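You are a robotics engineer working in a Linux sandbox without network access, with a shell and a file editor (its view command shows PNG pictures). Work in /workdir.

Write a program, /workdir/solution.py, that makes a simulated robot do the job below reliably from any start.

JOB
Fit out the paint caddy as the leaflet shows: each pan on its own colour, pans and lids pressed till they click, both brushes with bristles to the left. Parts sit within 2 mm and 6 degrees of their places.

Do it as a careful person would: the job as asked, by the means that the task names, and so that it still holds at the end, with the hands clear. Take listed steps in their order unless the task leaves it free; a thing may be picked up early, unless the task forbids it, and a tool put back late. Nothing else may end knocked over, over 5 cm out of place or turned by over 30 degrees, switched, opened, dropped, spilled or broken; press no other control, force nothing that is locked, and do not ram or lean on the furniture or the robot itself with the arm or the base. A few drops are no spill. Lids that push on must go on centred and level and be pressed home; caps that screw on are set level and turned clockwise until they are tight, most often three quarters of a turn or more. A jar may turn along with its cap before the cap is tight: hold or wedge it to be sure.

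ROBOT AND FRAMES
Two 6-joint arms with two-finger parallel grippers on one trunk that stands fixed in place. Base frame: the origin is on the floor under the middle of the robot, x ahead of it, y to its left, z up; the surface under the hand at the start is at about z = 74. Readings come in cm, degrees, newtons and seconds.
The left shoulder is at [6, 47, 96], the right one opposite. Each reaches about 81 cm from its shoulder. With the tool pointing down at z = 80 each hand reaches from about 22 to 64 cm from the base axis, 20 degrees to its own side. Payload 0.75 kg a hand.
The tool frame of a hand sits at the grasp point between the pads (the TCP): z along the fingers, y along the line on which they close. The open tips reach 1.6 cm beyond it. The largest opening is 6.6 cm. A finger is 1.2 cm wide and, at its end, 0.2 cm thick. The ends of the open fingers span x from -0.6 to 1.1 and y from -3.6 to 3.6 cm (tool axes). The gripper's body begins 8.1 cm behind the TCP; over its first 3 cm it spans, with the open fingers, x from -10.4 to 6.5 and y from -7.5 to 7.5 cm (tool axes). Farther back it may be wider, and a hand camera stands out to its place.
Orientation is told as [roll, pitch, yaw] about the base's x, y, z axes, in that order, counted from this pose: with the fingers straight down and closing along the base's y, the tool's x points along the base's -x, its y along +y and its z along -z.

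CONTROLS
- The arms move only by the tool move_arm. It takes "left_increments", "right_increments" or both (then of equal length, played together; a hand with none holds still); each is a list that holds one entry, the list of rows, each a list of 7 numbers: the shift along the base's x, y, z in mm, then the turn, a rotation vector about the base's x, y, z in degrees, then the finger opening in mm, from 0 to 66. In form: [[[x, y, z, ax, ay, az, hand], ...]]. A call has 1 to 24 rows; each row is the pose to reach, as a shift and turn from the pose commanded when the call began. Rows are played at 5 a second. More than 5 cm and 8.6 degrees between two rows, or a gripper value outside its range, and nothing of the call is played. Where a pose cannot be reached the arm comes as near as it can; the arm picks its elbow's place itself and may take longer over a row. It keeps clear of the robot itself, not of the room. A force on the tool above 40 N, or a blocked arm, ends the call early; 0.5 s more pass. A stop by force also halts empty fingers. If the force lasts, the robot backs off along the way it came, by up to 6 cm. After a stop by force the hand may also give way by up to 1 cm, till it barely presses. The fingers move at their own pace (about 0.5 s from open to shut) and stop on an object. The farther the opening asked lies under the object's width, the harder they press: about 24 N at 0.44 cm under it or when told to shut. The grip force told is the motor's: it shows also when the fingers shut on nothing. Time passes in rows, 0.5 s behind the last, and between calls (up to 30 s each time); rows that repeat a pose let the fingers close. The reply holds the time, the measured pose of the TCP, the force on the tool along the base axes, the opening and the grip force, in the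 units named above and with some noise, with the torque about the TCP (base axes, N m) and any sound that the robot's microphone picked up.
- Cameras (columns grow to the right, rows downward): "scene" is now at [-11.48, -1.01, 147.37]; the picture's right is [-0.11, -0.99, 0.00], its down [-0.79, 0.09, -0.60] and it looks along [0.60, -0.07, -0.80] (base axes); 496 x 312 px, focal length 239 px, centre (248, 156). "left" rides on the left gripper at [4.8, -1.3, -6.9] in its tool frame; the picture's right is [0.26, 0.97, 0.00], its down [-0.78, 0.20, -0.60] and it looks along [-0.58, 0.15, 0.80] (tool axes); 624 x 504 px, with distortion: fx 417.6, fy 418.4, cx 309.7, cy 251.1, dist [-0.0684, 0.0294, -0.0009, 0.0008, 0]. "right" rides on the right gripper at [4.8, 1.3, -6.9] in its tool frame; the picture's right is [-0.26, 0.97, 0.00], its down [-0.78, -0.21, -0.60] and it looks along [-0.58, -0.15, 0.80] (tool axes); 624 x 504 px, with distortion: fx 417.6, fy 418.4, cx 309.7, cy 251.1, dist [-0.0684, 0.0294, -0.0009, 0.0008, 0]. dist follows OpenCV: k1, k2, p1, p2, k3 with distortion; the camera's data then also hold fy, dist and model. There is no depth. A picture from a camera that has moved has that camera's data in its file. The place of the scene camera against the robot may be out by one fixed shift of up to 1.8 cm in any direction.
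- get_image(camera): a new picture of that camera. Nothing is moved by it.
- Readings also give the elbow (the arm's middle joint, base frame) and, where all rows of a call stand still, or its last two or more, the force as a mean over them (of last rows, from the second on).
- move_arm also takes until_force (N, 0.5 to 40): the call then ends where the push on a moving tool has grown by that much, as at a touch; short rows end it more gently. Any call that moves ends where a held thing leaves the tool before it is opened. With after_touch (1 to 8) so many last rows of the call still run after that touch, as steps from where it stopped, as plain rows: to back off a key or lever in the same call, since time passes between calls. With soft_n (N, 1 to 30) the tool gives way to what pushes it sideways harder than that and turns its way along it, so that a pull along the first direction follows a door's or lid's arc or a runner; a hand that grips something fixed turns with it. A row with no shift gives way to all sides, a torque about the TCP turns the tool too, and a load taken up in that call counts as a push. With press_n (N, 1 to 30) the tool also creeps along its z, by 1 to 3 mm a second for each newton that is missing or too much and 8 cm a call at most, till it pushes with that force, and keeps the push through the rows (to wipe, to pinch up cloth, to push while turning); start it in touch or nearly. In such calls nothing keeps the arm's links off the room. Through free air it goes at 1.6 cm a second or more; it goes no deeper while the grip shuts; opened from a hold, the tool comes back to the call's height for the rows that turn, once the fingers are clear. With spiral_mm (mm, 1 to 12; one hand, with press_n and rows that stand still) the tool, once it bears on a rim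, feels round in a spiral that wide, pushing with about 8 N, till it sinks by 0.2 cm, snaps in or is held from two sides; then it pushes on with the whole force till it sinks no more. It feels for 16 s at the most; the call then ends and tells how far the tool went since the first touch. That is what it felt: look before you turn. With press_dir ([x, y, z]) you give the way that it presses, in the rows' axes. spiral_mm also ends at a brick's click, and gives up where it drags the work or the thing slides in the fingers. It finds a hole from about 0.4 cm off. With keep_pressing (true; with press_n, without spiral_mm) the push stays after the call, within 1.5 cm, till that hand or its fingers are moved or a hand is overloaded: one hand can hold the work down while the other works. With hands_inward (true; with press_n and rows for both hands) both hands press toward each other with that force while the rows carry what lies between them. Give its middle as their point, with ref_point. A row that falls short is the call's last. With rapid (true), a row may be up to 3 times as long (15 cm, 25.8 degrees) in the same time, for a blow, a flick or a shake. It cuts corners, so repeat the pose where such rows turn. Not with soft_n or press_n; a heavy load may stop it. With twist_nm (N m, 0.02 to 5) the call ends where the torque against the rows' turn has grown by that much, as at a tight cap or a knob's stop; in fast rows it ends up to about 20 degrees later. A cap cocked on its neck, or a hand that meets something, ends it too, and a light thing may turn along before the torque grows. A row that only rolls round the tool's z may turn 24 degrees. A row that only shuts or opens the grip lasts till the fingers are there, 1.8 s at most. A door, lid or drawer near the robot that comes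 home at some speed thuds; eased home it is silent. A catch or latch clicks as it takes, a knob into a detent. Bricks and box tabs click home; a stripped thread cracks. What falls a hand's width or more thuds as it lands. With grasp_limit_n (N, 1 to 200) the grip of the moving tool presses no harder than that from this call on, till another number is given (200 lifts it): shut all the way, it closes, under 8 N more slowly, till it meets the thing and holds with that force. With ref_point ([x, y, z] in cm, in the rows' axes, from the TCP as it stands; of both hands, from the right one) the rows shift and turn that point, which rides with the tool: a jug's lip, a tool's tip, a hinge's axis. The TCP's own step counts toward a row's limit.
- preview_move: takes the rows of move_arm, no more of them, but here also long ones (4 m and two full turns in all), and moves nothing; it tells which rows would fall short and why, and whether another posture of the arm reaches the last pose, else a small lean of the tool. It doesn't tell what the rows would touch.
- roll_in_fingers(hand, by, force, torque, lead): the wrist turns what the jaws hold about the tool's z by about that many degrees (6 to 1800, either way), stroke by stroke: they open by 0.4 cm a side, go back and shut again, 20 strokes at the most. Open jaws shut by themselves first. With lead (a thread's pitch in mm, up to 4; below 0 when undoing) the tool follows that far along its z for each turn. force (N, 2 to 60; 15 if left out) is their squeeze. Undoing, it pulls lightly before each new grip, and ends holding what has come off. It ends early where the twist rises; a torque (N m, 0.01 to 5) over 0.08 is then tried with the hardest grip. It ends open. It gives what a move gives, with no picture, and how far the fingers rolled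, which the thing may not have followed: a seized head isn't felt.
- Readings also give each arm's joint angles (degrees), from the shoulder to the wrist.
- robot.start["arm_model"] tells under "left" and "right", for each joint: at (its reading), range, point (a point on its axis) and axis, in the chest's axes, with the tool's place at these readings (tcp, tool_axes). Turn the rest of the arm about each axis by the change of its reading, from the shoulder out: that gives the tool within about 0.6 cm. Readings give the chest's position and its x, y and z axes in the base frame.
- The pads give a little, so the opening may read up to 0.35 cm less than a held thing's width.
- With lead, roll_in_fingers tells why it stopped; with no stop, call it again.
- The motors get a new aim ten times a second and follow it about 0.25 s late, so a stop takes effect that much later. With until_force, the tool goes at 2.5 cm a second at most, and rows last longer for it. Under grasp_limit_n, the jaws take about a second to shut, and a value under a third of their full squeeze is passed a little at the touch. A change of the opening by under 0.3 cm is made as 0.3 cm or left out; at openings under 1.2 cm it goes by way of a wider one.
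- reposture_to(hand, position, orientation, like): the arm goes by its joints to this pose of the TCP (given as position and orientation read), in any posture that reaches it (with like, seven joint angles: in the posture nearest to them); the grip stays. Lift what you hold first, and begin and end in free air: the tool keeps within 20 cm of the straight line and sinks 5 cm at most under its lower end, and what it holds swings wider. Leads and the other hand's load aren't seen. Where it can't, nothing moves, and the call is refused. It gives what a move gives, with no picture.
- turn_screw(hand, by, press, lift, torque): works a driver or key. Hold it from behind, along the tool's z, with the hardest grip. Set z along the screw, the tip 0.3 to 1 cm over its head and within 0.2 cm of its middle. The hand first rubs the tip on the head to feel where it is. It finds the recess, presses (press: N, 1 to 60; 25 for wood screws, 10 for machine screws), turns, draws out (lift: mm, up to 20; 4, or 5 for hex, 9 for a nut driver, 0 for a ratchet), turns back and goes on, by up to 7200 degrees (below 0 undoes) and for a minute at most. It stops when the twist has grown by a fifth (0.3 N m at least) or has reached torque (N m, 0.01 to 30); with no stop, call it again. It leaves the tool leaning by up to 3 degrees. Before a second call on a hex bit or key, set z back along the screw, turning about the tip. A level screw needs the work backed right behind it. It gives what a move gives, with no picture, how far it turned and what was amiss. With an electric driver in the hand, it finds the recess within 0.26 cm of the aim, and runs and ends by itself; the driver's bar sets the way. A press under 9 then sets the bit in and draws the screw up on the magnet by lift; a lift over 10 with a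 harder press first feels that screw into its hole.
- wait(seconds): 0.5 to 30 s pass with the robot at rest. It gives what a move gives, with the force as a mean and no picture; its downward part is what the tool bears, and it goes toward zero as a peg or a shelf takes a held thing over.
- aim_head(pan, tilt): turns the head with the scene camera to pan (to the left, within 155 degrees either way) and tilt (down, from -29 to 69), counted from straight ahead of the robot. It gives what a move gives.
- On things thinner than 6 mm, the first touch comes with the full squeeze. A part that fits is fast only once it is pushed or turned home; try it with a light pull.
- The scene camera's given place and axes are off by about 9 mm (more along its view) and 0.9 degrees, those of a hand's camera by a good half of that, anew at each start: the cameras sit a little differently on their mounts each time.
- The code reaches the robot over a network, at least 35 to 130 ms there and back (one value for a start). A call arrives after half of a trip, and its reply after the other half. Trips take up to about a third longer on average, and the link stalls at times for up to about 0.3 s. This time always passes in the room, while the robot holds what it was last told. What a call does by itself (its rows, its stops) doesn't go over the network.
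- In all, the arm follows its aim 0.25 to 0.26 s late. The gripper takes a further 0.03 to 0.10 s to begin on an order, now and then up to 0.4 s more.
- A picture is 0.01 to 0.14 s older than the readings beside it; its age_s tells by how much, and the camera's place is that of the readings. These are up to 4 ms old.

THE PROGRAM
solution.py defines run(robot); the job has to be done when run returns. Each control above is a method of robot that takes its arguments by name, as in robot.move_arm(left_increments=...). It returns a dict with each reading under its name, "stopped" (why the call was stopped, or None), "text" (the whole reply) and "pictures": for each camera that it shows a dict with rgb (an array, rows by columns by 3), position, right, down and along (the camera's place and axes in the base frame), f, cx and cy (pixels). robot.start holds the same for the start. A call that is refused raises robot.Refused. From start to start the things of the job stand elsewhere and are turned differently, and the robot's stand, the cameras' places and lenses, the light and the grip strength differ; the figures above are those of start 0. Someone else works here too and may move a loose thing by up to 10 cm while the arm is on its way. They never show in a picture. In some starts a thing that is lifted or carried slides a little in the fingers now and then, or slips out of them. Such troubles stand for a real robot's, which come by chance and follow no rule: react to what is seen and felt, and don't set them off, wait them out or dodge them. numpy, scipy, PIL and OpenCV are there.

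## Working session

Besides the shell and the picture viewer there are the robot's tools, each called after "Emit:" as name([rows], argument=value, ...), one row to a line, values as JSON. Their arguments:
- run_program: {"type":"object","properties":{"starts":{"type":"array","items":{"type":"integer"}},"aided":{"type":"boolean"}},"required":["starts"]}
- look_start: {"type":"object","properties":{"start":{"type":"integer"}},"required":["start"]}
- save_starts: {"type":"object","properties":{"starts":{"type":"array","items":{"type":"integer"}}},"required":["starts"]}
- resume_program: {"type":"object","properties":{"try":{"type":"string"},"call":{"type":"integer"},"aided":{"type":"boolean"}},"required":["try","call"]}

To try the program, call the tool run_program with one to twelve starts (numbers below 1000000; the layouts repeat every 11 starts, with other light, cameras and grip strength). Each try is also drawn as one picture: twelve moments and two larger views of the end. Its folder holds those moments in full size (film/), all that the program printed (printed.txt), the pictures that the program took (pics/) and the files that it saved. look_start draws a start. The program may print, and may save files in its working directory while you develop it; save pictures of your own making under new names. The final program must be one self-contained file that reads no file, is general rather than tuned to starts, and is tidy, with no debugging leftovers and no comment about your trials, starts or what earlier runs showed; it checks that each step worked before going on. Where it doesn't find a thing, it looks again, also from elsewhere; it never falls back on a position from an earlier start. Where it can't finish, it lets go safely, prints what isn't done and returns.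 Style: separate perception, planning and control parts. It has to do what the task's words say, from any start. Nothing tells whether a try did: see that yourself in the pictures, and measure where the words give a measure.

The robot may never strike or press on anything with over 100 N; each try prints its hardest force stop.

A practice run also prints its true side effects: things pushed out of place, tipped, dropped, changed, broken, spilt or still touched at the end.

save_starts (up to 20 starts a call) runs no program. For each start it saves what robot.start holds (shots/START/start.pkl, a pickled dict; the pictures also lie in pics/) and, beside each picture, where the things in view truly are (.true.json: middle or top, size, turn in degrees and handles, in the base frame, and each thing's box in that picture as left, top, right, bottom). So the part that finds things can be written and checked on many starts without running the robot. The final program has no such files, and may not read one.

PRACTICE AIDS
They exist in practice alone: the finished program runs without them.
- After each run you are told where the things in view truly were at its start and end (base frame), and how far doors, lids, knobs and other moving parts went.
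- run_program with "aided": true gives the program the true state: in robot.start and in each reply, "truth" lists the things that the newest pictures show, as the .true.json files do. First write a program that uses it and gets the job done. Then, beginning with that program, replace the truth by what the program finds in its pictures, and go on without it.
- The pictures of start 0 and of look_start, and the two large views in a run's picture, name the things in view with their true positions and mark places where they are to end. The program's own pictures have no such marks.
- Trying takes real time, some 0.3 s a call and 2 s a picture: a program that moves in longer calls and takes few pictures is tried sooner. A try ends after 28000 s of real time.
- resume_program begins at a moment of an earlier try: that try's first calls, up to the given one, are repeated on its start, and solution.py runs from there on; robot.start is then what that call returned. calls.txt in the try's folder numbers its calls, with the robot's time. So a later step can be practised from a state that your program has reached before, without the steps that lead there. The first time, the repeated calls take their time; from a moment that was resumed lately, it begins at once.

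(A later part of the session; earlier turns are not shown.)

```bash
cd /workdir; wc -l src/*; cat build.sh; cat src/h_plan*
```

```text
   100 src/a_head.py
   316 src/b_shapes.py
   225 src/c_view.py
   121 src/d_caddy.py
   293 src/e_parts.py
   263 src/f_arm.py
   104 src/g_views.py
   303 src/h_plan.py
   254 src/i_hand.py
   326 src/j_job.py
  2305 total
#!/bin/bash
cd /workdir; cat src/[a-z]_*.py > dev/core.py
# ======================================================================================
# Planning: grips, free spots and the caddy's way
# ======================================================================================

TIP = np.array([0.3, 0.0, 1.6])         # the middle between the fingertips
TIP_HEIGHT = {"cup": 1.3, "lid": 0.3}   # above a part's underside
USUAL_TIP_HEIGHT = 0.9
HEADROOM = 2.2                          # between what the hand carries and the highest thing
HOVER = 8.0
LEANS = (0, 8, 15, 21, 26, 30, 34, 38, 41, 44)
HOME = (33.7, 2.2, -90.0)               # where the left arm reaches all slots, and the right one the wells and clips
CADDY_FRICTION = 9.0                    # N
FRICTION_RADIUS = 12.0
PLATFORM = np.array([(-30.0, -70.0, 60.0), (17.0, 70.0, 84.0)])


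def box_distance(points, frame, box):
    local = carry(inverse(frame), points)
    return np.linalg.norm(np.maximum(np.maximum(box[0] - local, local - box[1]), 0), axis=-1)


def part_distance(points, part):
    if part.kind == "brush":
        return box_distance(points, part.pose, np.array([(-7.5, -2.6, -2.0), (7.5, 2.6, 0.6)]))
    if part.kind not in ROUND:
        return box_distance(points, part.pose, body_of(part.kind))
    radius, height, _ = ROUND[part.kind]
    local = points - part.place
    return np.hypot(np.maximum(np.hypot(local[..., 0], local[..., 1]) - radius, 0), np.maximum(local[..., 2] - height, 0))


class World:
    """What the pictures have shown: the caddy, the leaflet, the loose parts and the places that are filled."""

    def __init__(self):
        self.caddy = self.leaflet = None
        self.parts, self.filled = [], []

    def note(self, found):
        for part in found:
            old = [other for other in self.parts if other.overlaps(part)]
            nearer = [other for other in old if other.distance < 0.7 * part.distance and np.linalg.norm(other.place - part.place) < 1]
            if part.perched or not (nearer or any(other.perched for other in old)):
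                self.parts = [other for other in self.parts if other not in old] + [part]

    def forget(self, part):
        self.parts = [other for other in self.parts if other is not part]

    def known(self):
        """The loose parts and those that are in their places."""
        return self.parts + [Part(place.kind, self.caddy @ place.pose) for place in self.filled]

    def off_fixtures(self, points):
        """How far the points lie from the robot's platform and from the leaflet."""
        distance = box_distance(points, np.eye(4), PLATFORM)
        if self.leaflet is not None:
            width, height, lean = LEAFLET
            sheet = np.array([(0, -width / 2, 0), (height, width / 2, height)])
            distance = np.minimum(distance, box_distance(points, self.leaflet @ pose(rotation=turn([0, lean, 0])), sheet) - 1)
        return distance

    def off_things(self, points, but=()):
        """How far the points lie from all that stands on the table, the caddy left out."""
        middle = points.mean(0)
        span = np.linalg.norm(points - middle, axis=1).max() + 15
        near = [part for part in self.parts if part not in but and np.linalg.norm(part.place - middle) < span]
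        return np.min([self.off_fixtures(points)] + [part_distance(points, part) for part in near], axis=0)

    def clearance(self, points, but=()):
        board = np.array([(*-BOARD, -BOARD_THICK), (*BOARD, 0)])
        clips = [CLIP_BOX + (x + along, y, 0) for x, y in CLIPS for along in (-3, 3)]
        boxes = [board] + clips + [place.box for place in self.filled]
        return min(self.off_things(points, but).min(), *(box_distance(points, self.caddy, box).min() for box in boxes))

    def skyline(self):
        return max([TABLE_Z + ROUND["cup"][1]] + [CADDY_Z + place.box[1, 2] for place in self.filled])


@dataclass
class Grip:
    """A way to take a part: the tool's pose, the part's pose in the tool's frame and its width between the fingers."""
    arm: Arm
    tool: np.ndarray
    held: np.ndarray
    width: float
    cost: float = 0.0
    skew: float = 0.0
    margin: float = 1.6

    @property
    def opening(self):
        return min(self.width + self.margin, WIDE_OPEN)

    def backed(self, distance):
        return self.tool @ pose((0, 0, -distance))


def leaning(frame, tip, pitch, roll=0.0):
    """The tool with its tips at this point of a frame, facing along its x and leaning forward and to the left."""
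    return frame @ pose(tip, turn([roll, 0, 0]) @ turn([0, -pitch, 0]) @ TOOL_DOWN) @ pose(-TIP)


def stretch(arm, tool):
    """How far the wrist lies from the shoulder."""
    return np.linalg.norm(tool[:3, 3] - WRIST_TO_TOOL * tool[:3, 2] - arm.chain.shoulder)


def strain(arm, tool):
    """A cost for a pose that stretches the arm, twists its wrist or turns the hand far from how it is."""
    yaw = yaw_of(tool[:3, :3] @ TOOL_DOWN)
    return (max(stretch(arm, tool) - 55, 0) ** 2 / 8 + (wrapped(yaw - bearing_from(arm, tool[:3, 3])) / 100) ** 4
            + abs(wrapped(yaw - yaw_of(arm.pose[:3, :3] @ TOOL_DOWN))) / 400)


def standing_grips(arm, part, final):
    """Grips on a part that stands upright. A final one suits putting it in; the rest only moving it."""
    if part.kind in ROUND:
        ways = [(bearing_from(arm, part.place) + swing, 0, 2 * ROUND[part.kind][0]) for swing in range(-150, 151, 15)]
    else:
        ways = [(yaw_of(part.pose) + 90 * quarter + skew, skew, 2 * PAN[1 - quarter % 2])
                for quarter in range(0, 4, 1 + final) for skew in ((0,) if final else (0, -8, 8, -15, 15, -21, 21))]
    for yaw, skew, width in ways:
        frame = part.pose @ flat_pose(0, 0, 0, yaw - yaw_of(part.pose))
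        for pitch in (0,) if final else (*LEANS, -10, -20):
            sine = np.sin(np.radians(pitch))
            tool = leaning(frame, (0.3 * sine, 0, max(TIP_HEIGHT.get(part.kind, USUAL_TIP_HEIGHT if final else 0.7), 0.25 + 0.55 * abs(sine))), pitch)
            turned = flat_pose(0, 0, 0, 0 if part.kind in ROUND or width > 3 else 90)
            yield Grip(arm, tool, inverse(tool) @ frame @ turned, width, (pitch / 20) ** 2 + abs(skew) / 8, abs(skew))


def brush_grips(arm, part):
    slope = np.degrees(np.arcsin(part.pose[2, 0]))
    frame = flat_pose(*part.place, yaw_of(part.pose)) @ pose(rotation=turn([0, -slope, 0]))
    deepest = min(0.45, part.place[2] - TABLE_Z - 0.28)
    for pitch, roll, side, less in product(LEANS[1:-3], LEANS, (1, -1), (0, 0.15, 0.3)[:3 if part.perched else 1]):
        tool = leaning(frame, (-0.2, 0, 0), pitch, side * roll) @ pose((0, 0, deepest - less))
        held = inverse(tool) @ frame @ pose(rotation=turn([side * roll, 0, 0]))
        yield Grip(arm, tool, held, 1.1, (pitch / 20) ** 2 + (roll / 22) ** 2 + 25 * less, margin=1.6 - roll / 80)


def seated_grip(arm, kind, lying):
    """The plain grip on a part that lies at this pose in or on its place."""
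    frame = flat_pose(*lying[:3, 3], yaw_of(lying))
    if kind == "brush":
        tool = leaning(frame, (-0.2, 0, 0), LEANS[1]) @ pose((0, 0, 0.45))
    else:
        tool = leaning(frame, (0, 0, TIP_HEIGHT.get(kind, USUAL_TIP_HEIGHT)), 0)
    return Grip(arm, tool, inverse(tool) @ frame, 2 * body_of(kind)[1, 1], margin=1.2)


def best_grip(arms, part, world, final):
    """The easiest grip for which an arm has reach and room, or None."""
    if part.kind == "brush":
        grips = [grip for arm in arms for grip in brush_grips(arm, part)]
    else:
        grips = [grip for arm in arms for grip in standing_grips(arm, part, final)]
    but = [other for other in world.parts if other is part or other.kind == part.kind == "brush"]
    rated = [(grip.cost + strain(grip.arm, grip.tool), k) for k, grip in enumerate(grips) if stretch(grip.arm, grip.tool) < 59.6]
    best = (np.inf, None)
    for cost, k in sorted(rated):
        if cost >= best[0]:
            break
        grip = grips[k]
        points = hand_points(grip.opening)
        if carry(grip.tool, points)[:, 2].min() < TABLE_Z + 0.05:
            continue
        room = min(world.clearance(carry(grip.backed(back), points), but) for back in (0, 1.5, 4, HOVER))
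        room = min(room, carry(grip.tool, points[points[:, 2] < -3])[:, 2].min() - TABLE_Z - 0.5)
        cost += 3 * max(1.2 - room, 0) ** 2
        angles = grip.arm.chain.posture(grip.tool) if room > 0.2 else None
        if angles is not None and grip.arm.reaches(grip.backed(HOVER)):
            best = min(best, (cost + max(angles[SHOULDER] - 66, 0) ** 2 / 4, grip), key=lambda item: item[0])
    return best[1]


def lifted(arm, tool, rise):
    """The pose raised by this much, and drawn in toward the shoulder where the arm would not reach it."""
    inward = unit(arm.chain.shoulder - tool[:3, 3]) * (1, 1, 0)
    options = [shifted(tool, rise * UP + step * inward) for step in (0, 0.5, 1, 2)]
    return next((option for option in options if arm.reaches(option)), tool)


def route(arm, world, goal, points):
    """Stops on the way to a goal that keep these points of the hand and its load over the things and off the fixtures."""
    def lacking(tool):
        return max(world.skyline() + HEADROOM - carry(tool, points)[:, 2].min(), 0)

    ends = [arm.pose, goal]
    first, last = (lifted(arm, end, lacking(end)) for end in ends)
    dip = max(lacking(arm.chain.forward(angles)) for angles in arm.path_to(last, arm.angles_for(first), 4.2))
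    first, last = (lifted(arm, end, dip) for end in (first, last))
    before = [first] * int(first[2, 3] > ends[0][2, 3] + 0.3)
    after = [last] * int(last[2, 3] > goal[2, 3] + 0.3) + [goal]
    needed = min(2.0, *(world.off_fixtures(carry(end, points)).min() - 0.2 for end in ends))
    path = arm.path_through(before + after)
    middle = arm.chain.forward(path[len(path) // 2])
    detours = [shifted(middle, shift) for shift in ((-7, 0, 2), (7, 0, 5), (-14, 0, 5), (12, 0, 10))]
    options = []
    for stops in [before + after] + [before + [detour] + after for detour in detours if arm.reaches(detour)]:
        room = min(world.off_fixtures(carry(arm.chain.forward(angles), points)).min() for angles in arm.path_through(stops))
        if room >= needed:
            return stops
        options.append((room, stops))
    return max(options, key=lambda option: option[0])[1]


def caddy_way(caddy):
    """Poses, a small step apart, that draw the caddy in to where it has room, turn it, and draw it home."""
    start = np.r_[caddy[:2, 3], yaw_of(caddy)]
    end = np.r_[HOME[:2], start[2] + wrapped(HOME[2] - start[2])]
    spread = np.abs(heading(np.linspace(start[2], end[2], 30))[:, :2]) @ BOARD
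    pivot = (max(HOME[0], PLATFORM[1, 0] + 2.0 + spread.max()), HOME[1])
    stops = [start, np.r_[pivot, start[2]], np.r_[pivot, end[2]], end]
    steps = [step for a, b in zip(stops, stops[1:])
             for step in np.linspace(a, b, int(np.linalg.norm((b - a) / (1, 1, 3.5))) + 2)[1:]]
    return [flat_pose(x, y, CADDY_Z, yaw) for x, y, yaw in steps]


def is_home(caddy, slack=1.0):
    return np.linalg.norm(caddy[:2, 3] - HOME[:2]) < 1.2 * slack and abs(wrapped(yaw_of(caddy) - HOME[2])) < 4 * slack


def off_way(way, points):
    return np.min([off_caddy(step, points) for step in way], axis=0)


def parts_in_way(world):
    """The loose parts that the caddy would sweep up, or that would lie hard against it at home."""
    way = caddy_way(world.caddy)
    return [part for part in world.parts if part.perched or part.kind != "brush"
            and (off_way(way, part.place) < min(3.6, off_caddy(world.caddy, part.place) - 0.3) or off_caddy(way[-1], part.place) < 4.2)]


def free_spot(grip, part, final_arm, world, way):
    """The tool's pose for setting a gripped part down where it has room and the final arm reaches it well, or None."""
    points = table_points((27, -57), (57, 59), 1.5)
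    reach = np.linalg.norm((points - final_arm.chain.shoulder)[:, :2], axis=1)
    room = np.minimum(world.off_things(points, [part]), off_way(way, points) - 1)
    cost = np.linalg.norm(points - part.place, axis=1) / 15 + np.maximum(5.5 - room, 0) + np.maximum(reach - 52, 0) / 3
    hand, height = hand_points(grip.opening), RACK_Z if part.kind == "brush" else TABLE_Z
    taken = inverse(part.pose) @ grip.tool
    for k in np.argsort(np.where((room > 3.8) & (reach > 31) & (reach < 58), cost, np.inf))[:60]:
        if not (room[k] > 3.8 and 31 < reach[k] < 58):
            break
        for swing in (0, -30, 30):
            yaw = bearing_from(grip.arm, points[k]) + swing - yaw_of(taken[:3, :3] @ TOOL_DOWN)
            tool = flat_pose(*points[k, :2], height, yaw) @ taken
            if (stretch(grip.arm, tool) < 59 and world.clearance(carry(tool, hand), [part]) > 1
                    and grip.arm.reaches(tool) and grip.arm.reaches(shifted(tool, 5 * UP))):
                return tool
    return None


def pinches(filled):
    """Tool poses, in the caddy's frame, with the fingertips in two empty slots that have a third between them; and their cost."""
    for colour in COLOURS[1:5] + COLOURS[7:11]:
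        if any(place.kind in SLOTS and 1 < np.linalg.norm(SLOTS[place.kind] - SLOTS[colour]) < 4 for place in filled):
            continue
        for yaw in (90, -90):
            for pitch in (0, 10, 20, 30):
                depth = RECESS - 0.5 * np.sin(np.radians(pitch))
                yield leaning(flat_pose(*SLOTS[colour], 0, yaw), (0, 0, -depth), pitch), pitch / 10 + np.linalg.norm(SLOTS[colour]) / 2


def drag_path(arm, world, pinch, way):
    """The arm's joint angles for as much of the way as it can follow with this pinch."""
    path, hand = [], hand_points(6.0)
    for step in way:
        angles = arm.chain.posture(step @ pinch) if stretch(arm, step @ pinch) < 59.2 else None
        if angles is None or (path and np.abs(angles - path[-1]).max() > 30) or world.off_things(carry(step @ pinch, hand)).min() < 0.5:
            break
        path.append(angles)
    return path


def best_drag(arms, world):
    """The arm and the pinch that take the caddy farthest along its way in one go."""
    way = [world.caddy] + caddy_way(world.caddy)
    rated = []
    for arm in arms:
        for pinch, cost in pinches(world.filled):
            steps = next((k for k, step in enumerate(way) if stretch(arm, step @ pinch) > 59.2), len(way))
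            rated.append((cost - steps, steps, arm, pinch))
    best = (np.inf, None)
    for bound, most, arm, pinch in sorted(rated, key=lambda item: item[0]):
        if bound >= best[0]:
            break
        path = drag_path(arm, world, pinch, way)
        if len(path) > 2 and arm.reaches(world.caddy @ pinch @ pose((0, 0, -HOVER))):
            cost = bound + most - len(path) + max(abs(path[-1][ROLL]) - 120, 0) / 15
            best = min(best, (cost, (arm, pinch)), key=lambda item: item[0])
    return best[1]


def drag_loads(way, count):
    """The force and torque that friction on the table asks for at each step of the way."""
    steps = np.array([gap(a, b) for a, b in zip(way, way[1:count])])
    slides = unit(np.c_[steps[:, :2], np.radians(steps[:, 5]) * FRICTION_RADIUS]) * CADDY_FRICTION
    loads = np.zeros((count, 6))
    loads[1:, [0, 1, 5]] = slides * (1, 1, FRICTION_RADIUS / 100)
    return loads
```

```bash
cd /workdir; cat src/d_caddy*; cat tmp/g1.py tmp/g2.py
```

```text
# ======================================================================================
# Perception: the caddy, and calibrating the arms by it
# ======================================================================================

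def search_caddy(view, cell=0.5):
    """The likeliest pose of the caddy anywhere on the table."""
    xs, ys = np.arange(0, 100, cell), np.arange(-70, 70, cell)
    pixels = view.project(np.stack(np.broadcast_arrays(xs[:, None], ys[None], CADDY_Z), -1))
    seen, clear = np.log(view.sample(view.rgb, pixels) + DARK_LEVEL), view.shows(pixels)
    points, wanted = caddy_patches()
    kinds, which = np.unique(wanted, axis=0, return_inverse=True)
    gains = [(likeness(seen, kind) * clear).astype(np.float32) for kind in kinds]
    pad, found = int(21 / cell), []
    for yaw in range(0, 360, 4):
        cells = (carry(flat_pose(0, 0, 0, yaw), points)[:, :2] / cell).round().astype(int) + pad
        score = sum(gains[k][i:i + len(xs) - 2 * pad, j:j + len(ys) - 2 * pad] for (i, j), k in zip(cells, which.ravel()))
        i, j = np.unravel_index(score.argmax(), score.shape)
        found.append((score[i, j], flat_pose(xs[i + pad], ys[j + pad], CADDY_Z, yaw)))
    return max(found, key=lambda item: item[0])[1]


def find_leaflet(view):
    """The pose of the leaflet's foot, with x pointing behind it, if the view shows its white sheet.

    The sheet's outline is filled in and rid of small things that show right beside it.
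    """
    red, _, blue = np.moveaxis(np.log(view.smooth + DARK_LEVEL) - tone("table"), -1, 0)
    white = cv2.morphologyEx(((blue - red > 0.04) & (blue > 0.05)).astype(np.uint8), cv2.MORPH_CLOSE, np.ones((3, 3)))
    _, labels, boxes, _ = cv2.connectedComponentsWithStats(white)
    sheet = (labels == 1 + np.r_[boxes[1:, 4], 0].argmax()).astype(np.uint8)
    sheet = binary_fill_holes(cv2.morphologyEx(sheet, cv2.MORPH_CLOSE, np.ones((7, 7))))
    pixels = np.argwhere(cv2.morphologyEx(sheet.astype(np.uint8), cv2.MORPH_OPEN, np.ones((19, 19))))[:, ::-1]
    if not len(pixels):
        return None
    left, right = view.on_level([pixels[(pixels @ way).argmax()] for way in ((-1, 1), (1, 1))], TABLE_Z)
    if abs(np.linalg.norm(left - right) - LEAFLET[0]) > 8:
        return None
    return flat_pose(*(left + right) / 2, np.degrees(np.arctan2(right[0] - left[0], left[1] - right[1])))


def sight_caddy(view, guess, filled=()):
    """Fits the caddy to a picture from a camera whose pose is known only roughly."""
    start, _ = match_patches(view, caddy_patches(filled), guess, 80, (-8, -4, 0, 4, 8), (0.92, 1, 1.08))
    fit = fit_edges(view, lambda eye: caddy_edges(eye, filled), start, [2, 2, 2, 5, 5, 5], (12, 9, 7, 5, 4, 3, 2))
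    return fit if fit.share > 0.62 and fit.share * fit.count > 150 else None


def find_caddy(view, guess, filled=()):
    """The better fit of the caddy, from the guess or from a search of the whole picture; None if neither suits."""
    fits = [sight_caddy(view, start, filled) for start in (guess, search_caddy(view))]
    return max(filter(None, fits), key=lambda fit: fit.share, default=None)


def track_caddy(view, caddy, filled):
    """Fits the caddy, with parts in these places, where it has moved but little."""
    starts = [caddy] + [shifted(caddy, step * way) for step in (0.3, 0.7) for way in heading(np.arange(6) * 60.0 + 100 * step)]
    return best_fit(view, lambda eye: caddy_edges(eye, filled), starts, [0.3, 0.3, 0.06, 0.2, 0.2, 0.7],
                    (12, 8, 5, 4, 3, 2), levelled(caddy), enough=0.75)


def levelled(caddy):
    return flat_pose(*caddy[:2, 3], CADDY_Z, yaw_of(caddy))


class Sight:
    """The caddy as an arm's camera saw it: the joint readings, the caddy's pose from the camera, and how much a miss weighs."""

    def __init__(self, arm, view, fit):
        self.arm, self.angles, self.seen = arm, arm.read_angles, inverse(view.pose) @ fit.pose
        lever = np.eye(6)
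        lever[:3, 3:] = np.cross(np.eye(3), fit.pose[:3, 3] - view.eye).T * np.pi / 180
        spread = 4 * fit.covariance + lever @ np.diag([0.03] * 3 + [0.06] * 3) ** 2 @ lever.T
        self.weight = np.linalg.inv(np.linalg.cholesky(spread))

    def caddy(self, offsets, mount):
        return self.arm.chain.forward(self.angles + offsets) @ mount @ self.seen


class Calibration:
    """The arms' joint offsets and camera mounts that suit the sights best, if the caddy was moved before the one at split."""
    OWN_SPREAD = [2.5] * 6 + [0.7] * 6 + [0.2] * 3      # joints, mount, and what an arm's view of the caddy stays off by
    MOVE_COST = 30.0

    def __init__(self, sights, split=0):
        self.sights, self.split = sights, split
        self.arms = list(dict.fromkeys(sight.arm for sight in sights))
        self.rough = [sight.caddy(0, sight.arm.read_mount) for sight in (sights[0], sights[-1])]
        self.spread = np.array(self.OWN_SPREAD * len(self.arms) + [5, 5, 10] * 2)
        values = np.zeros(len(self.spread))
        for outlier in (300.0, 20.0):
            values = least_squares(self.misses, values, args=(outlier,), x_scale=self.spread, max_nfev=8).x
        self.cost = (self.misses(values, outlier) ** 2).sum() + self.MOVE_COST * (split > 0)
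        self.offsets, self.mounts, caddies = self.unpack(values)
        self.first, self.last = caddies[-1][int(split == 0)], caddies[-1][1]

    def unpack(self, values):
        own = values[:-6].reshape(-1, len(self.OWN_SPREAD))
        mounts = [arm.read_mount @ nudge(v[6:12]) for arm, v in zip(self.arms, own)]
        caddies = [[flat_pose(*(rough[:2, 3] + step[:2]), CADDY_Z, yaw_of(rough) + step[2])
                    for rough, step in zip(self.rough, values[-6:].reshape(2, 3) + v[12:])] for v in own]
        return own[:, :6], mounts, caddies

    def misses(self, values, outlier):
        offsets, mounts, caddies = self.unpack(values)
        rows = []
        for number, sight in enumerate(self.sights):
            k = self.arms.index(sight.arm)
            miss = sight.weight @ gap(caddies[k][int(number >= self.split)], sight.caddy(offsets[k], mounts[k]))
            size = miss @ miss / outlier + 1e-9
            rows.append(miss * np.sqrt(np.log1p(size) / size))
        return np.r_[np.ravel(rows), values / self.spread]


def calibrate(sights):
    """Sets the arms' joint offsets and camera mounts so that the sights agree."""
    best = Calibration(sights)
    if best.cost > Calibration.MOVE_COST + 2 * len(sights):
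        best = min([best] + [Calibration(sights, split) for split in range(1, len(sights))], key=lambda other: other.cost)
    for arm, offsets, mount in zip(best.arms, best.offsets, best.mounts):
        arm.offsets, arm.mount = offsets, mount
    return best
import sys,warnings; sys.path.insert(0,'/workdir/dev'); warnings.simplefilter('ignore')
from rec import *
n,job=pickle.load(open(f'/workdir/runs/{sys.argv[1]}/ck_{sys.argv[2]}.pkl','rb'))
w=job.world; print('leaflet',w.leaflet[:3,3],yaw_of(w.leaflet), 'ends',carry(w.leaflet,[(0,21,0),(0,-21,0)]).ravel())
for part in [p for p in w.parts if p.kind==sys.argv[3]]:
  print(part.place,yaw_of(part.pose))
  for side in job.hands:
    arm=job.hands[side].arm; out=[]
    for g in standing_grips(arm,part,False):
        st=stretch(arm,g.tool)
        if st>60.5: continue
        pts=hand_points(g.opening)
        room=[w.clearance(carry(g.backed(b),pts),[part]) for b in (0,1.5,4,HOVER)]
        low=carry(g.tool,pts)[:,2].min()-TABLE_Z; post=arm.chain.posture(g.tool); 
        out.append((min(room)+(post is not None)*10,f'yaw {yaw_of(g.tool[:3,:3]@TOOL_DOWN):.0f} lean {tilt_of(g.tool@np.diag([1,-1,-1,1])):.0f} skew {g.skew} st {st:.1f} room {np.round(room,1)} low {low:.2f} post {post} hov {arm.reaches(g.backed(HOVER))}'))
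    print(side,len(out)); [print('  ',o[1]) for o in sorted(out,reverse=True)[:5]]
    g=best_grip([arm],part,w,False); print('  best',g and (g.cost,g.skew), g and free_spot(g,part,arm,w,[w.caddy]) is not None)
import sys; sys.path.insert(0,'/workdir/dev')
from rec import *
def pic(p):
    j=json.load(open(p[:-4]+'.json')); j['rgb']=cv2.imread(p)[...,::-1].copy(); return j
res={}; ims=[]
for d in sorted(glob.glob('/workdir/runs/02[5-9]_start*')):
    st=int(d.split('start')[1]); ps=sorted(glob.glob(d+'/pics/*_scene.png'))
    if len(ps)<2: continue
    p=pic(ps[1]); v=View(p,table_colour(p['rgb'])); L=find_leaflet(v); c=search_caddy(v)
    res.setdefault(st%11,[]).append((st,None if L is None else (round(L[0,3],1),round(L[1,3],1),round(yaw_of(L),1))))
    if d.split('/')[-1].startswith('029'):
        red, _, blue = np.moveaxis(np.log(v.smooth + DARK_LEVEL) - tone("table"), -1, 0)
        white = cv2.morphologyEx(((blue - red > 0.04) & (blue > 0.05)).astype(np.uint8), cv2.MORPH_CLOSE, np.ones((3, 3)))
        im=p['rgb'][...,::-1].copy(); a=im[15:135,150:350]; b=np.dstack([white*255]*3)[15:135,150:350]
        ims.append(cv2.resize(np.vstack([a,b]),None,fx=1.55,fy=1.55))
for k in sorted(res): print(k,[(s,tuple(map(float,l)) if l else l) for s,l in res[k]])
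ims.append(ims[0]*0); cv2.imwrite('/workdir/tmp/a.png',np.vstack([np.hstack(ims[:6]),np.hstack(ims[6:])]))
```

```bash
cd /workdir; cat src/j_job*
```

```text
# ======================================================================================
# The job
# ======================================================================================

SIDES = {"left": ((20, 0), (77, 63)), "right": ((20, -61), (77, 2))}
KINDS = {place.kind for place in PLACES}
HEAD_AIMS = ((0, 55), (-10, 48), (10, 48), (0, 42))
TIME_LIMIT = 2400.0     # s


class Job:
    def __init__(self, robot):
        self.robot, self.world = robot, World()
        self.rng = np.random.default_rng(0)
        self.hands = {side: Hand(Arm(robot, side), self.world) for side in SIDES}
        self.sample_views = {}
        self.head_aims = cycle(HEAD_AIMS)
        self.busy = None
        self.last_left = {}                         # where a part of each kind was last lost or put back
        self.begun, self.clicked = set(), set()     # places that may hold a part; places whose part has clicked

    def use(self, side):
        """Gives one hand to work with, once the other is out of its way."""
        if max(hand.arm.reply["t"] for hand in self.hands.values()) > self.robot.start["t"] + TIME_LIMIT:
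            raise OutOfTime
        if self.busy not in (None, side):
            self.park(self.busy)
        self.busy = side
        return self.hands[side]

    def park(self, side):
        hand = self.hands[side]
        hand.travel(parking_pose(hand.arm), WIDE_OPEN)

    def free_hand(self):
        """Puts back what the working hand still holds, and notes where it has put or lost it."""
        hand = self.hands[self.busy]
        try:
            if hand.holds():
                part = hand.set_down(hand.grip.tool)
                self.last_left[part.kind] = part.place
        finally:
            if hand.kind:
                self.last_left[hand.kind] = carry(hand.arm.pose, hand.held[:3, 3])
                hand.let_go(WIDE_OPEN)

    def persist(self, step, tries, after_trouble=()):
        """Repeats a step till it tells that it is done. Tells whether it did."""
        for _ in range(tries):
            try:
                if step():
                    return True
            except Hopeless as trouble:
                print("Giving up:", trouble)
                break
            except Trouble as trouble:
                print("Trying again:", trouble)
                for remedy in (self.free_hand, *after_trouble):
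                    with suppress(Trouble):
                        remedy()
        return False

    def head_view(self):
        """A picture from the head's camera, aimed another way each time."""
        pan, tilt = next(self.head_aims)
        self.robot.aim_head(pan=pan, tilt=tilt)
        picture = self.robot.get_image(camera="scene")["pictures"]["scene"]
        return View(picture, table_colour(picture["rgb"]))

    def overview(self):
        """Finds the caddy and the leaflet roughly."""
        for side in SIDES:
            self.busy = side
            self.hands[side].arm.move(parking_pose(self.hands[side].arm))
        for _ in HEAD_AIMS:
            view = self.head_view()
            self.world.caddy, self.world.leaflet = search_caddy(view), find_leaflet(view)
            if self.world.leaflet is not None:
                break

    def gather_sights(self, side, count, sights):
        """Shows the caddy to a hand's camera from about this many postures, and calibrates by all sights so far."""
        hand, world, wanted = self.use(side), self.world, len(sights) + count
        for _ in range(4):
            for tool in calibration_poses(hand.arm, world, wanted - len(sights), self.rng):
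                hand.travel(tool)
                view = hand.arm.look()
                fit = find_caddy(view, world.caddy)
                if fit:
                    sights.append(Sight(hand.arm, view, fit))
                    calibration = calibrate(sights)
                    world.caddy = calibration.last
            if len(sights) >= wanted - count // 4:
                hand.arm.finger_margin, self.sample_views[side] = 6, view
                return calibration
        raise Trouble("the caddy does not show")

    def orient(self):
        """Finds the caddy, and works out where the hands truly are from how they see it."""
        self.overview()
        world, sights = self.world, []
        rough = world.caddy
        for side, count in (("left", 6), ("right", 7), ("left", 2)):
            calibration = self.gather_sights(side, count, sights)
        error = gap(rough, calibration.first)[:3]
        if world.leaflet is not None and np.linalg.norm(error) < 3.5:
            world.leaflet = shifted(world.leaflet, error)
        return True

    def survey(self, side, points):
        hand = self.use(side)
        for tool in survey_poses(hand.arm, self.world, self.sample_views[side], points, self.rng):
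            hand.travel(tool, WIDE_OPEN)
            self.world.note(find_parts(hand.arm.look(), self.world.caddy))

    def look_at(self, point, distance):
        """A hand's picture of a point, or None if no arm can show it."""
        hand = self.use(self.busy if abs(point[1]) < 8 else "left" if point[1] > 0 else "right")
        tool = inspection_pose(hand.arm, self.world, point, distance, self.rng)
        if tool is not None:
            hand.travel(tool, WIDE_OPEN)
            return hand.arm.look()

    def inspect(self, point, distance):
        """Looks at a point of the table and round it. Gives the parts that show."""
        view = self.look_at(point, distance)
        found = find_parts(view, self.world.caddy, point, 20) if view else []
        self.world.note(found)
        return found

    def seek_fallen(self, kind, point):
        """Looks from several sides for a part that fell near this point, on the table or on what stands there."""
        world = self.world
        for spread in (0, 2, 3, 5, 7, 9):
            target = np.r_[point[:2], CADDY_Z] + spread * heading(self.rng.uniform(0, 360))
            view = self.look_at(target, 22 + spread)
            part = view and find_perched(view, kind, target, world.caddy, world.known())
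            if part:
                part = settled(view, world.caddy, part)
                world.note([part])
                return part

    def surplus(self, kind):
        """How many more loose parts of a kind are known than there are open places for."""
        return (sum(part.kind == kind for part in self.world.parts)
                - sum(place.kind == kind for place in PLACES if place not in self.world.filled))

    def recheck_surplus(self):
        for part in sorted(self.world.parts, key=lambda part: part.share):
            if part in self.world.parts and self.surplus(part.kind) > 0:
                self.world.forget(part)
                self.inspect(part.place, 24)

    def take_stock(self, kinds=KINDS):
        """Looks over the table till all parts of these kinds are known."""
        for attempt in range(4):
            for kind, point in self.last_left.items():
                if kind in kinds and self.surplus(kind) < 0:
                    self.seek_fallen(kind, point)
            self.recheck_surplus()
            lacking = {place.side for place in PLACES if place.kind in kinds and self.surplus(place.kind) < 0}
            for side in sorted(SIDES if lacking and attempt > 1 else lacking, key=lambda side: side != self.busy):
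                self.survey(side, table_points(*SIDES[side]))
        return True

    def close_look(self, hand, part):
        """The part as the hovering hand sees it now, or None if it is not there."""
        world, view = self.world, hand.arm.look()
        world.forget(part)
        if part.perched:
            return find_perched(view, part.kind, part.place, world.caddy, world.known()) or self.seek_fallen(part.kind, part.place)
        found = find_parts(view, world.caddy, part.place, 12)
        world.note(found)
        if not any(other.overlaps(part) for other in found):
            found = self.inspect(part.place, 22)
        return next((other for other in found if other.kind == part.kind and other in world.parts
                     and np.linalg.norm(other.place - part.place) < 1.5), None)

    def pick(self, side, part, final):
        """Takes the part, unless a close look tells that it is elsewhere or cannot be taken so. Gives the part as it lay."""
        hand = self.use(side)
        hand.travel(best_grip([hand.arm], part, self.world, final).backed(HOVER), WIDE_OPEN)
        part = self.close_look(hand, part)
        grip = part and best_grip([hand.arm], part, self.world, final)
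        if not grip:
            raise Trouble("a part is not where it was")
        self.use(side).take(grip, part.kind)
        self.world.forget(part)
        return part

    def move_aside(self, part, way):
        """Moves a part to where it is off the caddy's way and easy to take. Tells whether a hand could."""
        final = self.hands[next(place.side for place in PLACES if place.kind == part.kind)]
        for hand in sorted(self.hands.values(), key=lambda hand: hand is not final):
            grip = best_grip([hand.arm], part, self.world, False)
            if grip and free_spot(grip, part, final.arm, self.world, way) is not None:
                part = self.pick(hand.arm.side, part, False)
                spot = free_spot(hand.grip, part, final.arm, self.world, way)
                self.world.note([hand.set_down(hand.grip.tool if spot is None else spot)])
                return True
        return False

    def step_caddy(self):
        """Clears a part off the caddy's way, or draws the caddy along it. Tells whether it is home."""
        world, shoulder = self.world, self.hands[self.busy].arm.chain.shoulder
        if is_home(world.caddy):
            return True
        blocking = sorted(parts_in_way(world), key=lambda part: np.linalg.norm(part.place - shoulder))
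        if any(self.move_aside(part, caddy_way(world.caddy)) for part in blocking):
            return False
        drag = best_drag([hand.arm for hand in self.hands.values()], world)
        if drag is None:
            raise Trouble("the caddy is out of reach")
        arm, pinch = drag
        hand = self.use(arm.side)
        hand.travel(world.caddy @ pinch @ pose((0, 0, -HOVER)), WIDE_OPEN)
        hand.sight()
        hand.drag(pinch)
        hand.sight()

    def refind_caddy(self):
        """Looks for the caddy where it should be and, if it is not there, where the head's camera shows it."""
        world = self.world
        for _ in range(3):
            view = self.look_at(carry(world.caddy, (-5, 0, 0)), 28)
            fit = view and find_caddy(view, world.caddy, world.filled)
            if fit:
                world.caddy = levelled(fit.pose)
                return
            self.park(self.busy)
            world.caddy = search_caddy(self.head_view())

    def bring_caddy_home(self):
        self.persist(self.step_caddy, 30, (self.refind_caddy, self.take_stock))

    def keep_caddy_home(self):
        self.refind_caddy()
        if not is_home(self.world.caddy, 2.0):
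            self.bring_caddy_home()

    def loose(self, kind, arm):
        """The loose parts of this kind: perched ones first, then by how near to the arm they lie."""
        for _ in range(2):
            if self.surplus(kind) < 0:
                self.take_stock([kind])
        parts = [part for part in self.world.parts if part.kind == kind]
        if not parts:
            raise Hopeless(f"no {kind} shows anywhere")
        return sorted(parts, key=lambda part: (not part.perched, np.linalg.norm(part.place - arm.chain.shoulder)))

    def make_room(self, part):
        """For a part that cannot be taken: moves a neighbour off or, failing that, has the part looked for anew."""
        crowding = [other for other in self.world.parts if other.kind not in (part.kind, "brush")
                    and np.linalg.norm(other.place - part.place) < 6]
        if part.perched or not any(self.move_aside(other, [self.world.caddy]) for other in crowding):
            self.world.forget(part)
            self.last_left[part.kind] = part.place

    def fetch(self, place):
        """Takes a part for this place with the grip that puts it in, moving it first if it cannot be taken so."""
        arm = self.hands[place.side].arm
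        for _ in range(6):
            parts = self.loose(place.kind, arm)
            for part in parts:
                if best_grip([arm], part, self.world, True):
                    return self.pick(place.side, part, True)
                if self.move_aside(part, [self.world.caddy]):
                    break
            else:
                self.make_room(parts[0])
        raise Hopeless(f"no {place.kind} can be taken where it lies")

    def fill(self, place):
        """Brings a part to its place, or mends the seat of the one that lies there. Tells whether it is home."""
        hand = self.use(place.side)
        seen = hand.find_in(place) if place in self.begun else None
        if place.clicks and place not in self.clicked:
            if sits(place, seen, 1.5) and hand.tamp(place):
                self.clicked.add(place)
                return True
        elif sits(place, seen):
            return True
        if seen is None:
            self.fetch(place)
        else:
            hand.take(seated_grip(hand.arm, place.kind, self.world.caddy @ place.pose @ seen), place.kind)
        self.begun.add(place)
        if hand.put_in(place):
            self.clicked.add(place)
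            return True

    def complete(self, place):
        if self.persist(lambda: self.fill(place), 10, (self.keep_caddy_home,)):
            self.world.filled.append(place)

    def review(self, place):
        """Looks once more at a part that no click holds on the caddy, and seats it anew if it has shifted."""
        if not sits(place, self.use(place.side).find_in(place), 2.0):
            self.world.filled.remove(place)
            self.complete(place)
        return True

    def work(self):
        if not self.persist(self.orient, 3):
            return
        self.persist(self.take_stock, 3)
        self.bring_caddy_home()
        for place in PLACES:
            if place.base is None or place.base in self.world.filled:
                self.complete(place)
        for place in list(self.world.filled):
            if place.kind in ("dish", "lid", "brush"):
                self.persist(lambda: self.review(place), 2)

    def leave(self):
        """Takes the hands clear and tells what is left to do."""
        self.persist(lambda: self.park(self.busy) or True, 3)
        left = [place.kind for place in PLACES if place not in self.world.filled]
        print("Not done: " + ", ".join(left) if left else "The caddy is fitted out.")


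def run(robot):
    job = Job(robot)
    with suppress(OutOfTime):
        job.work()
    job.leave()
```

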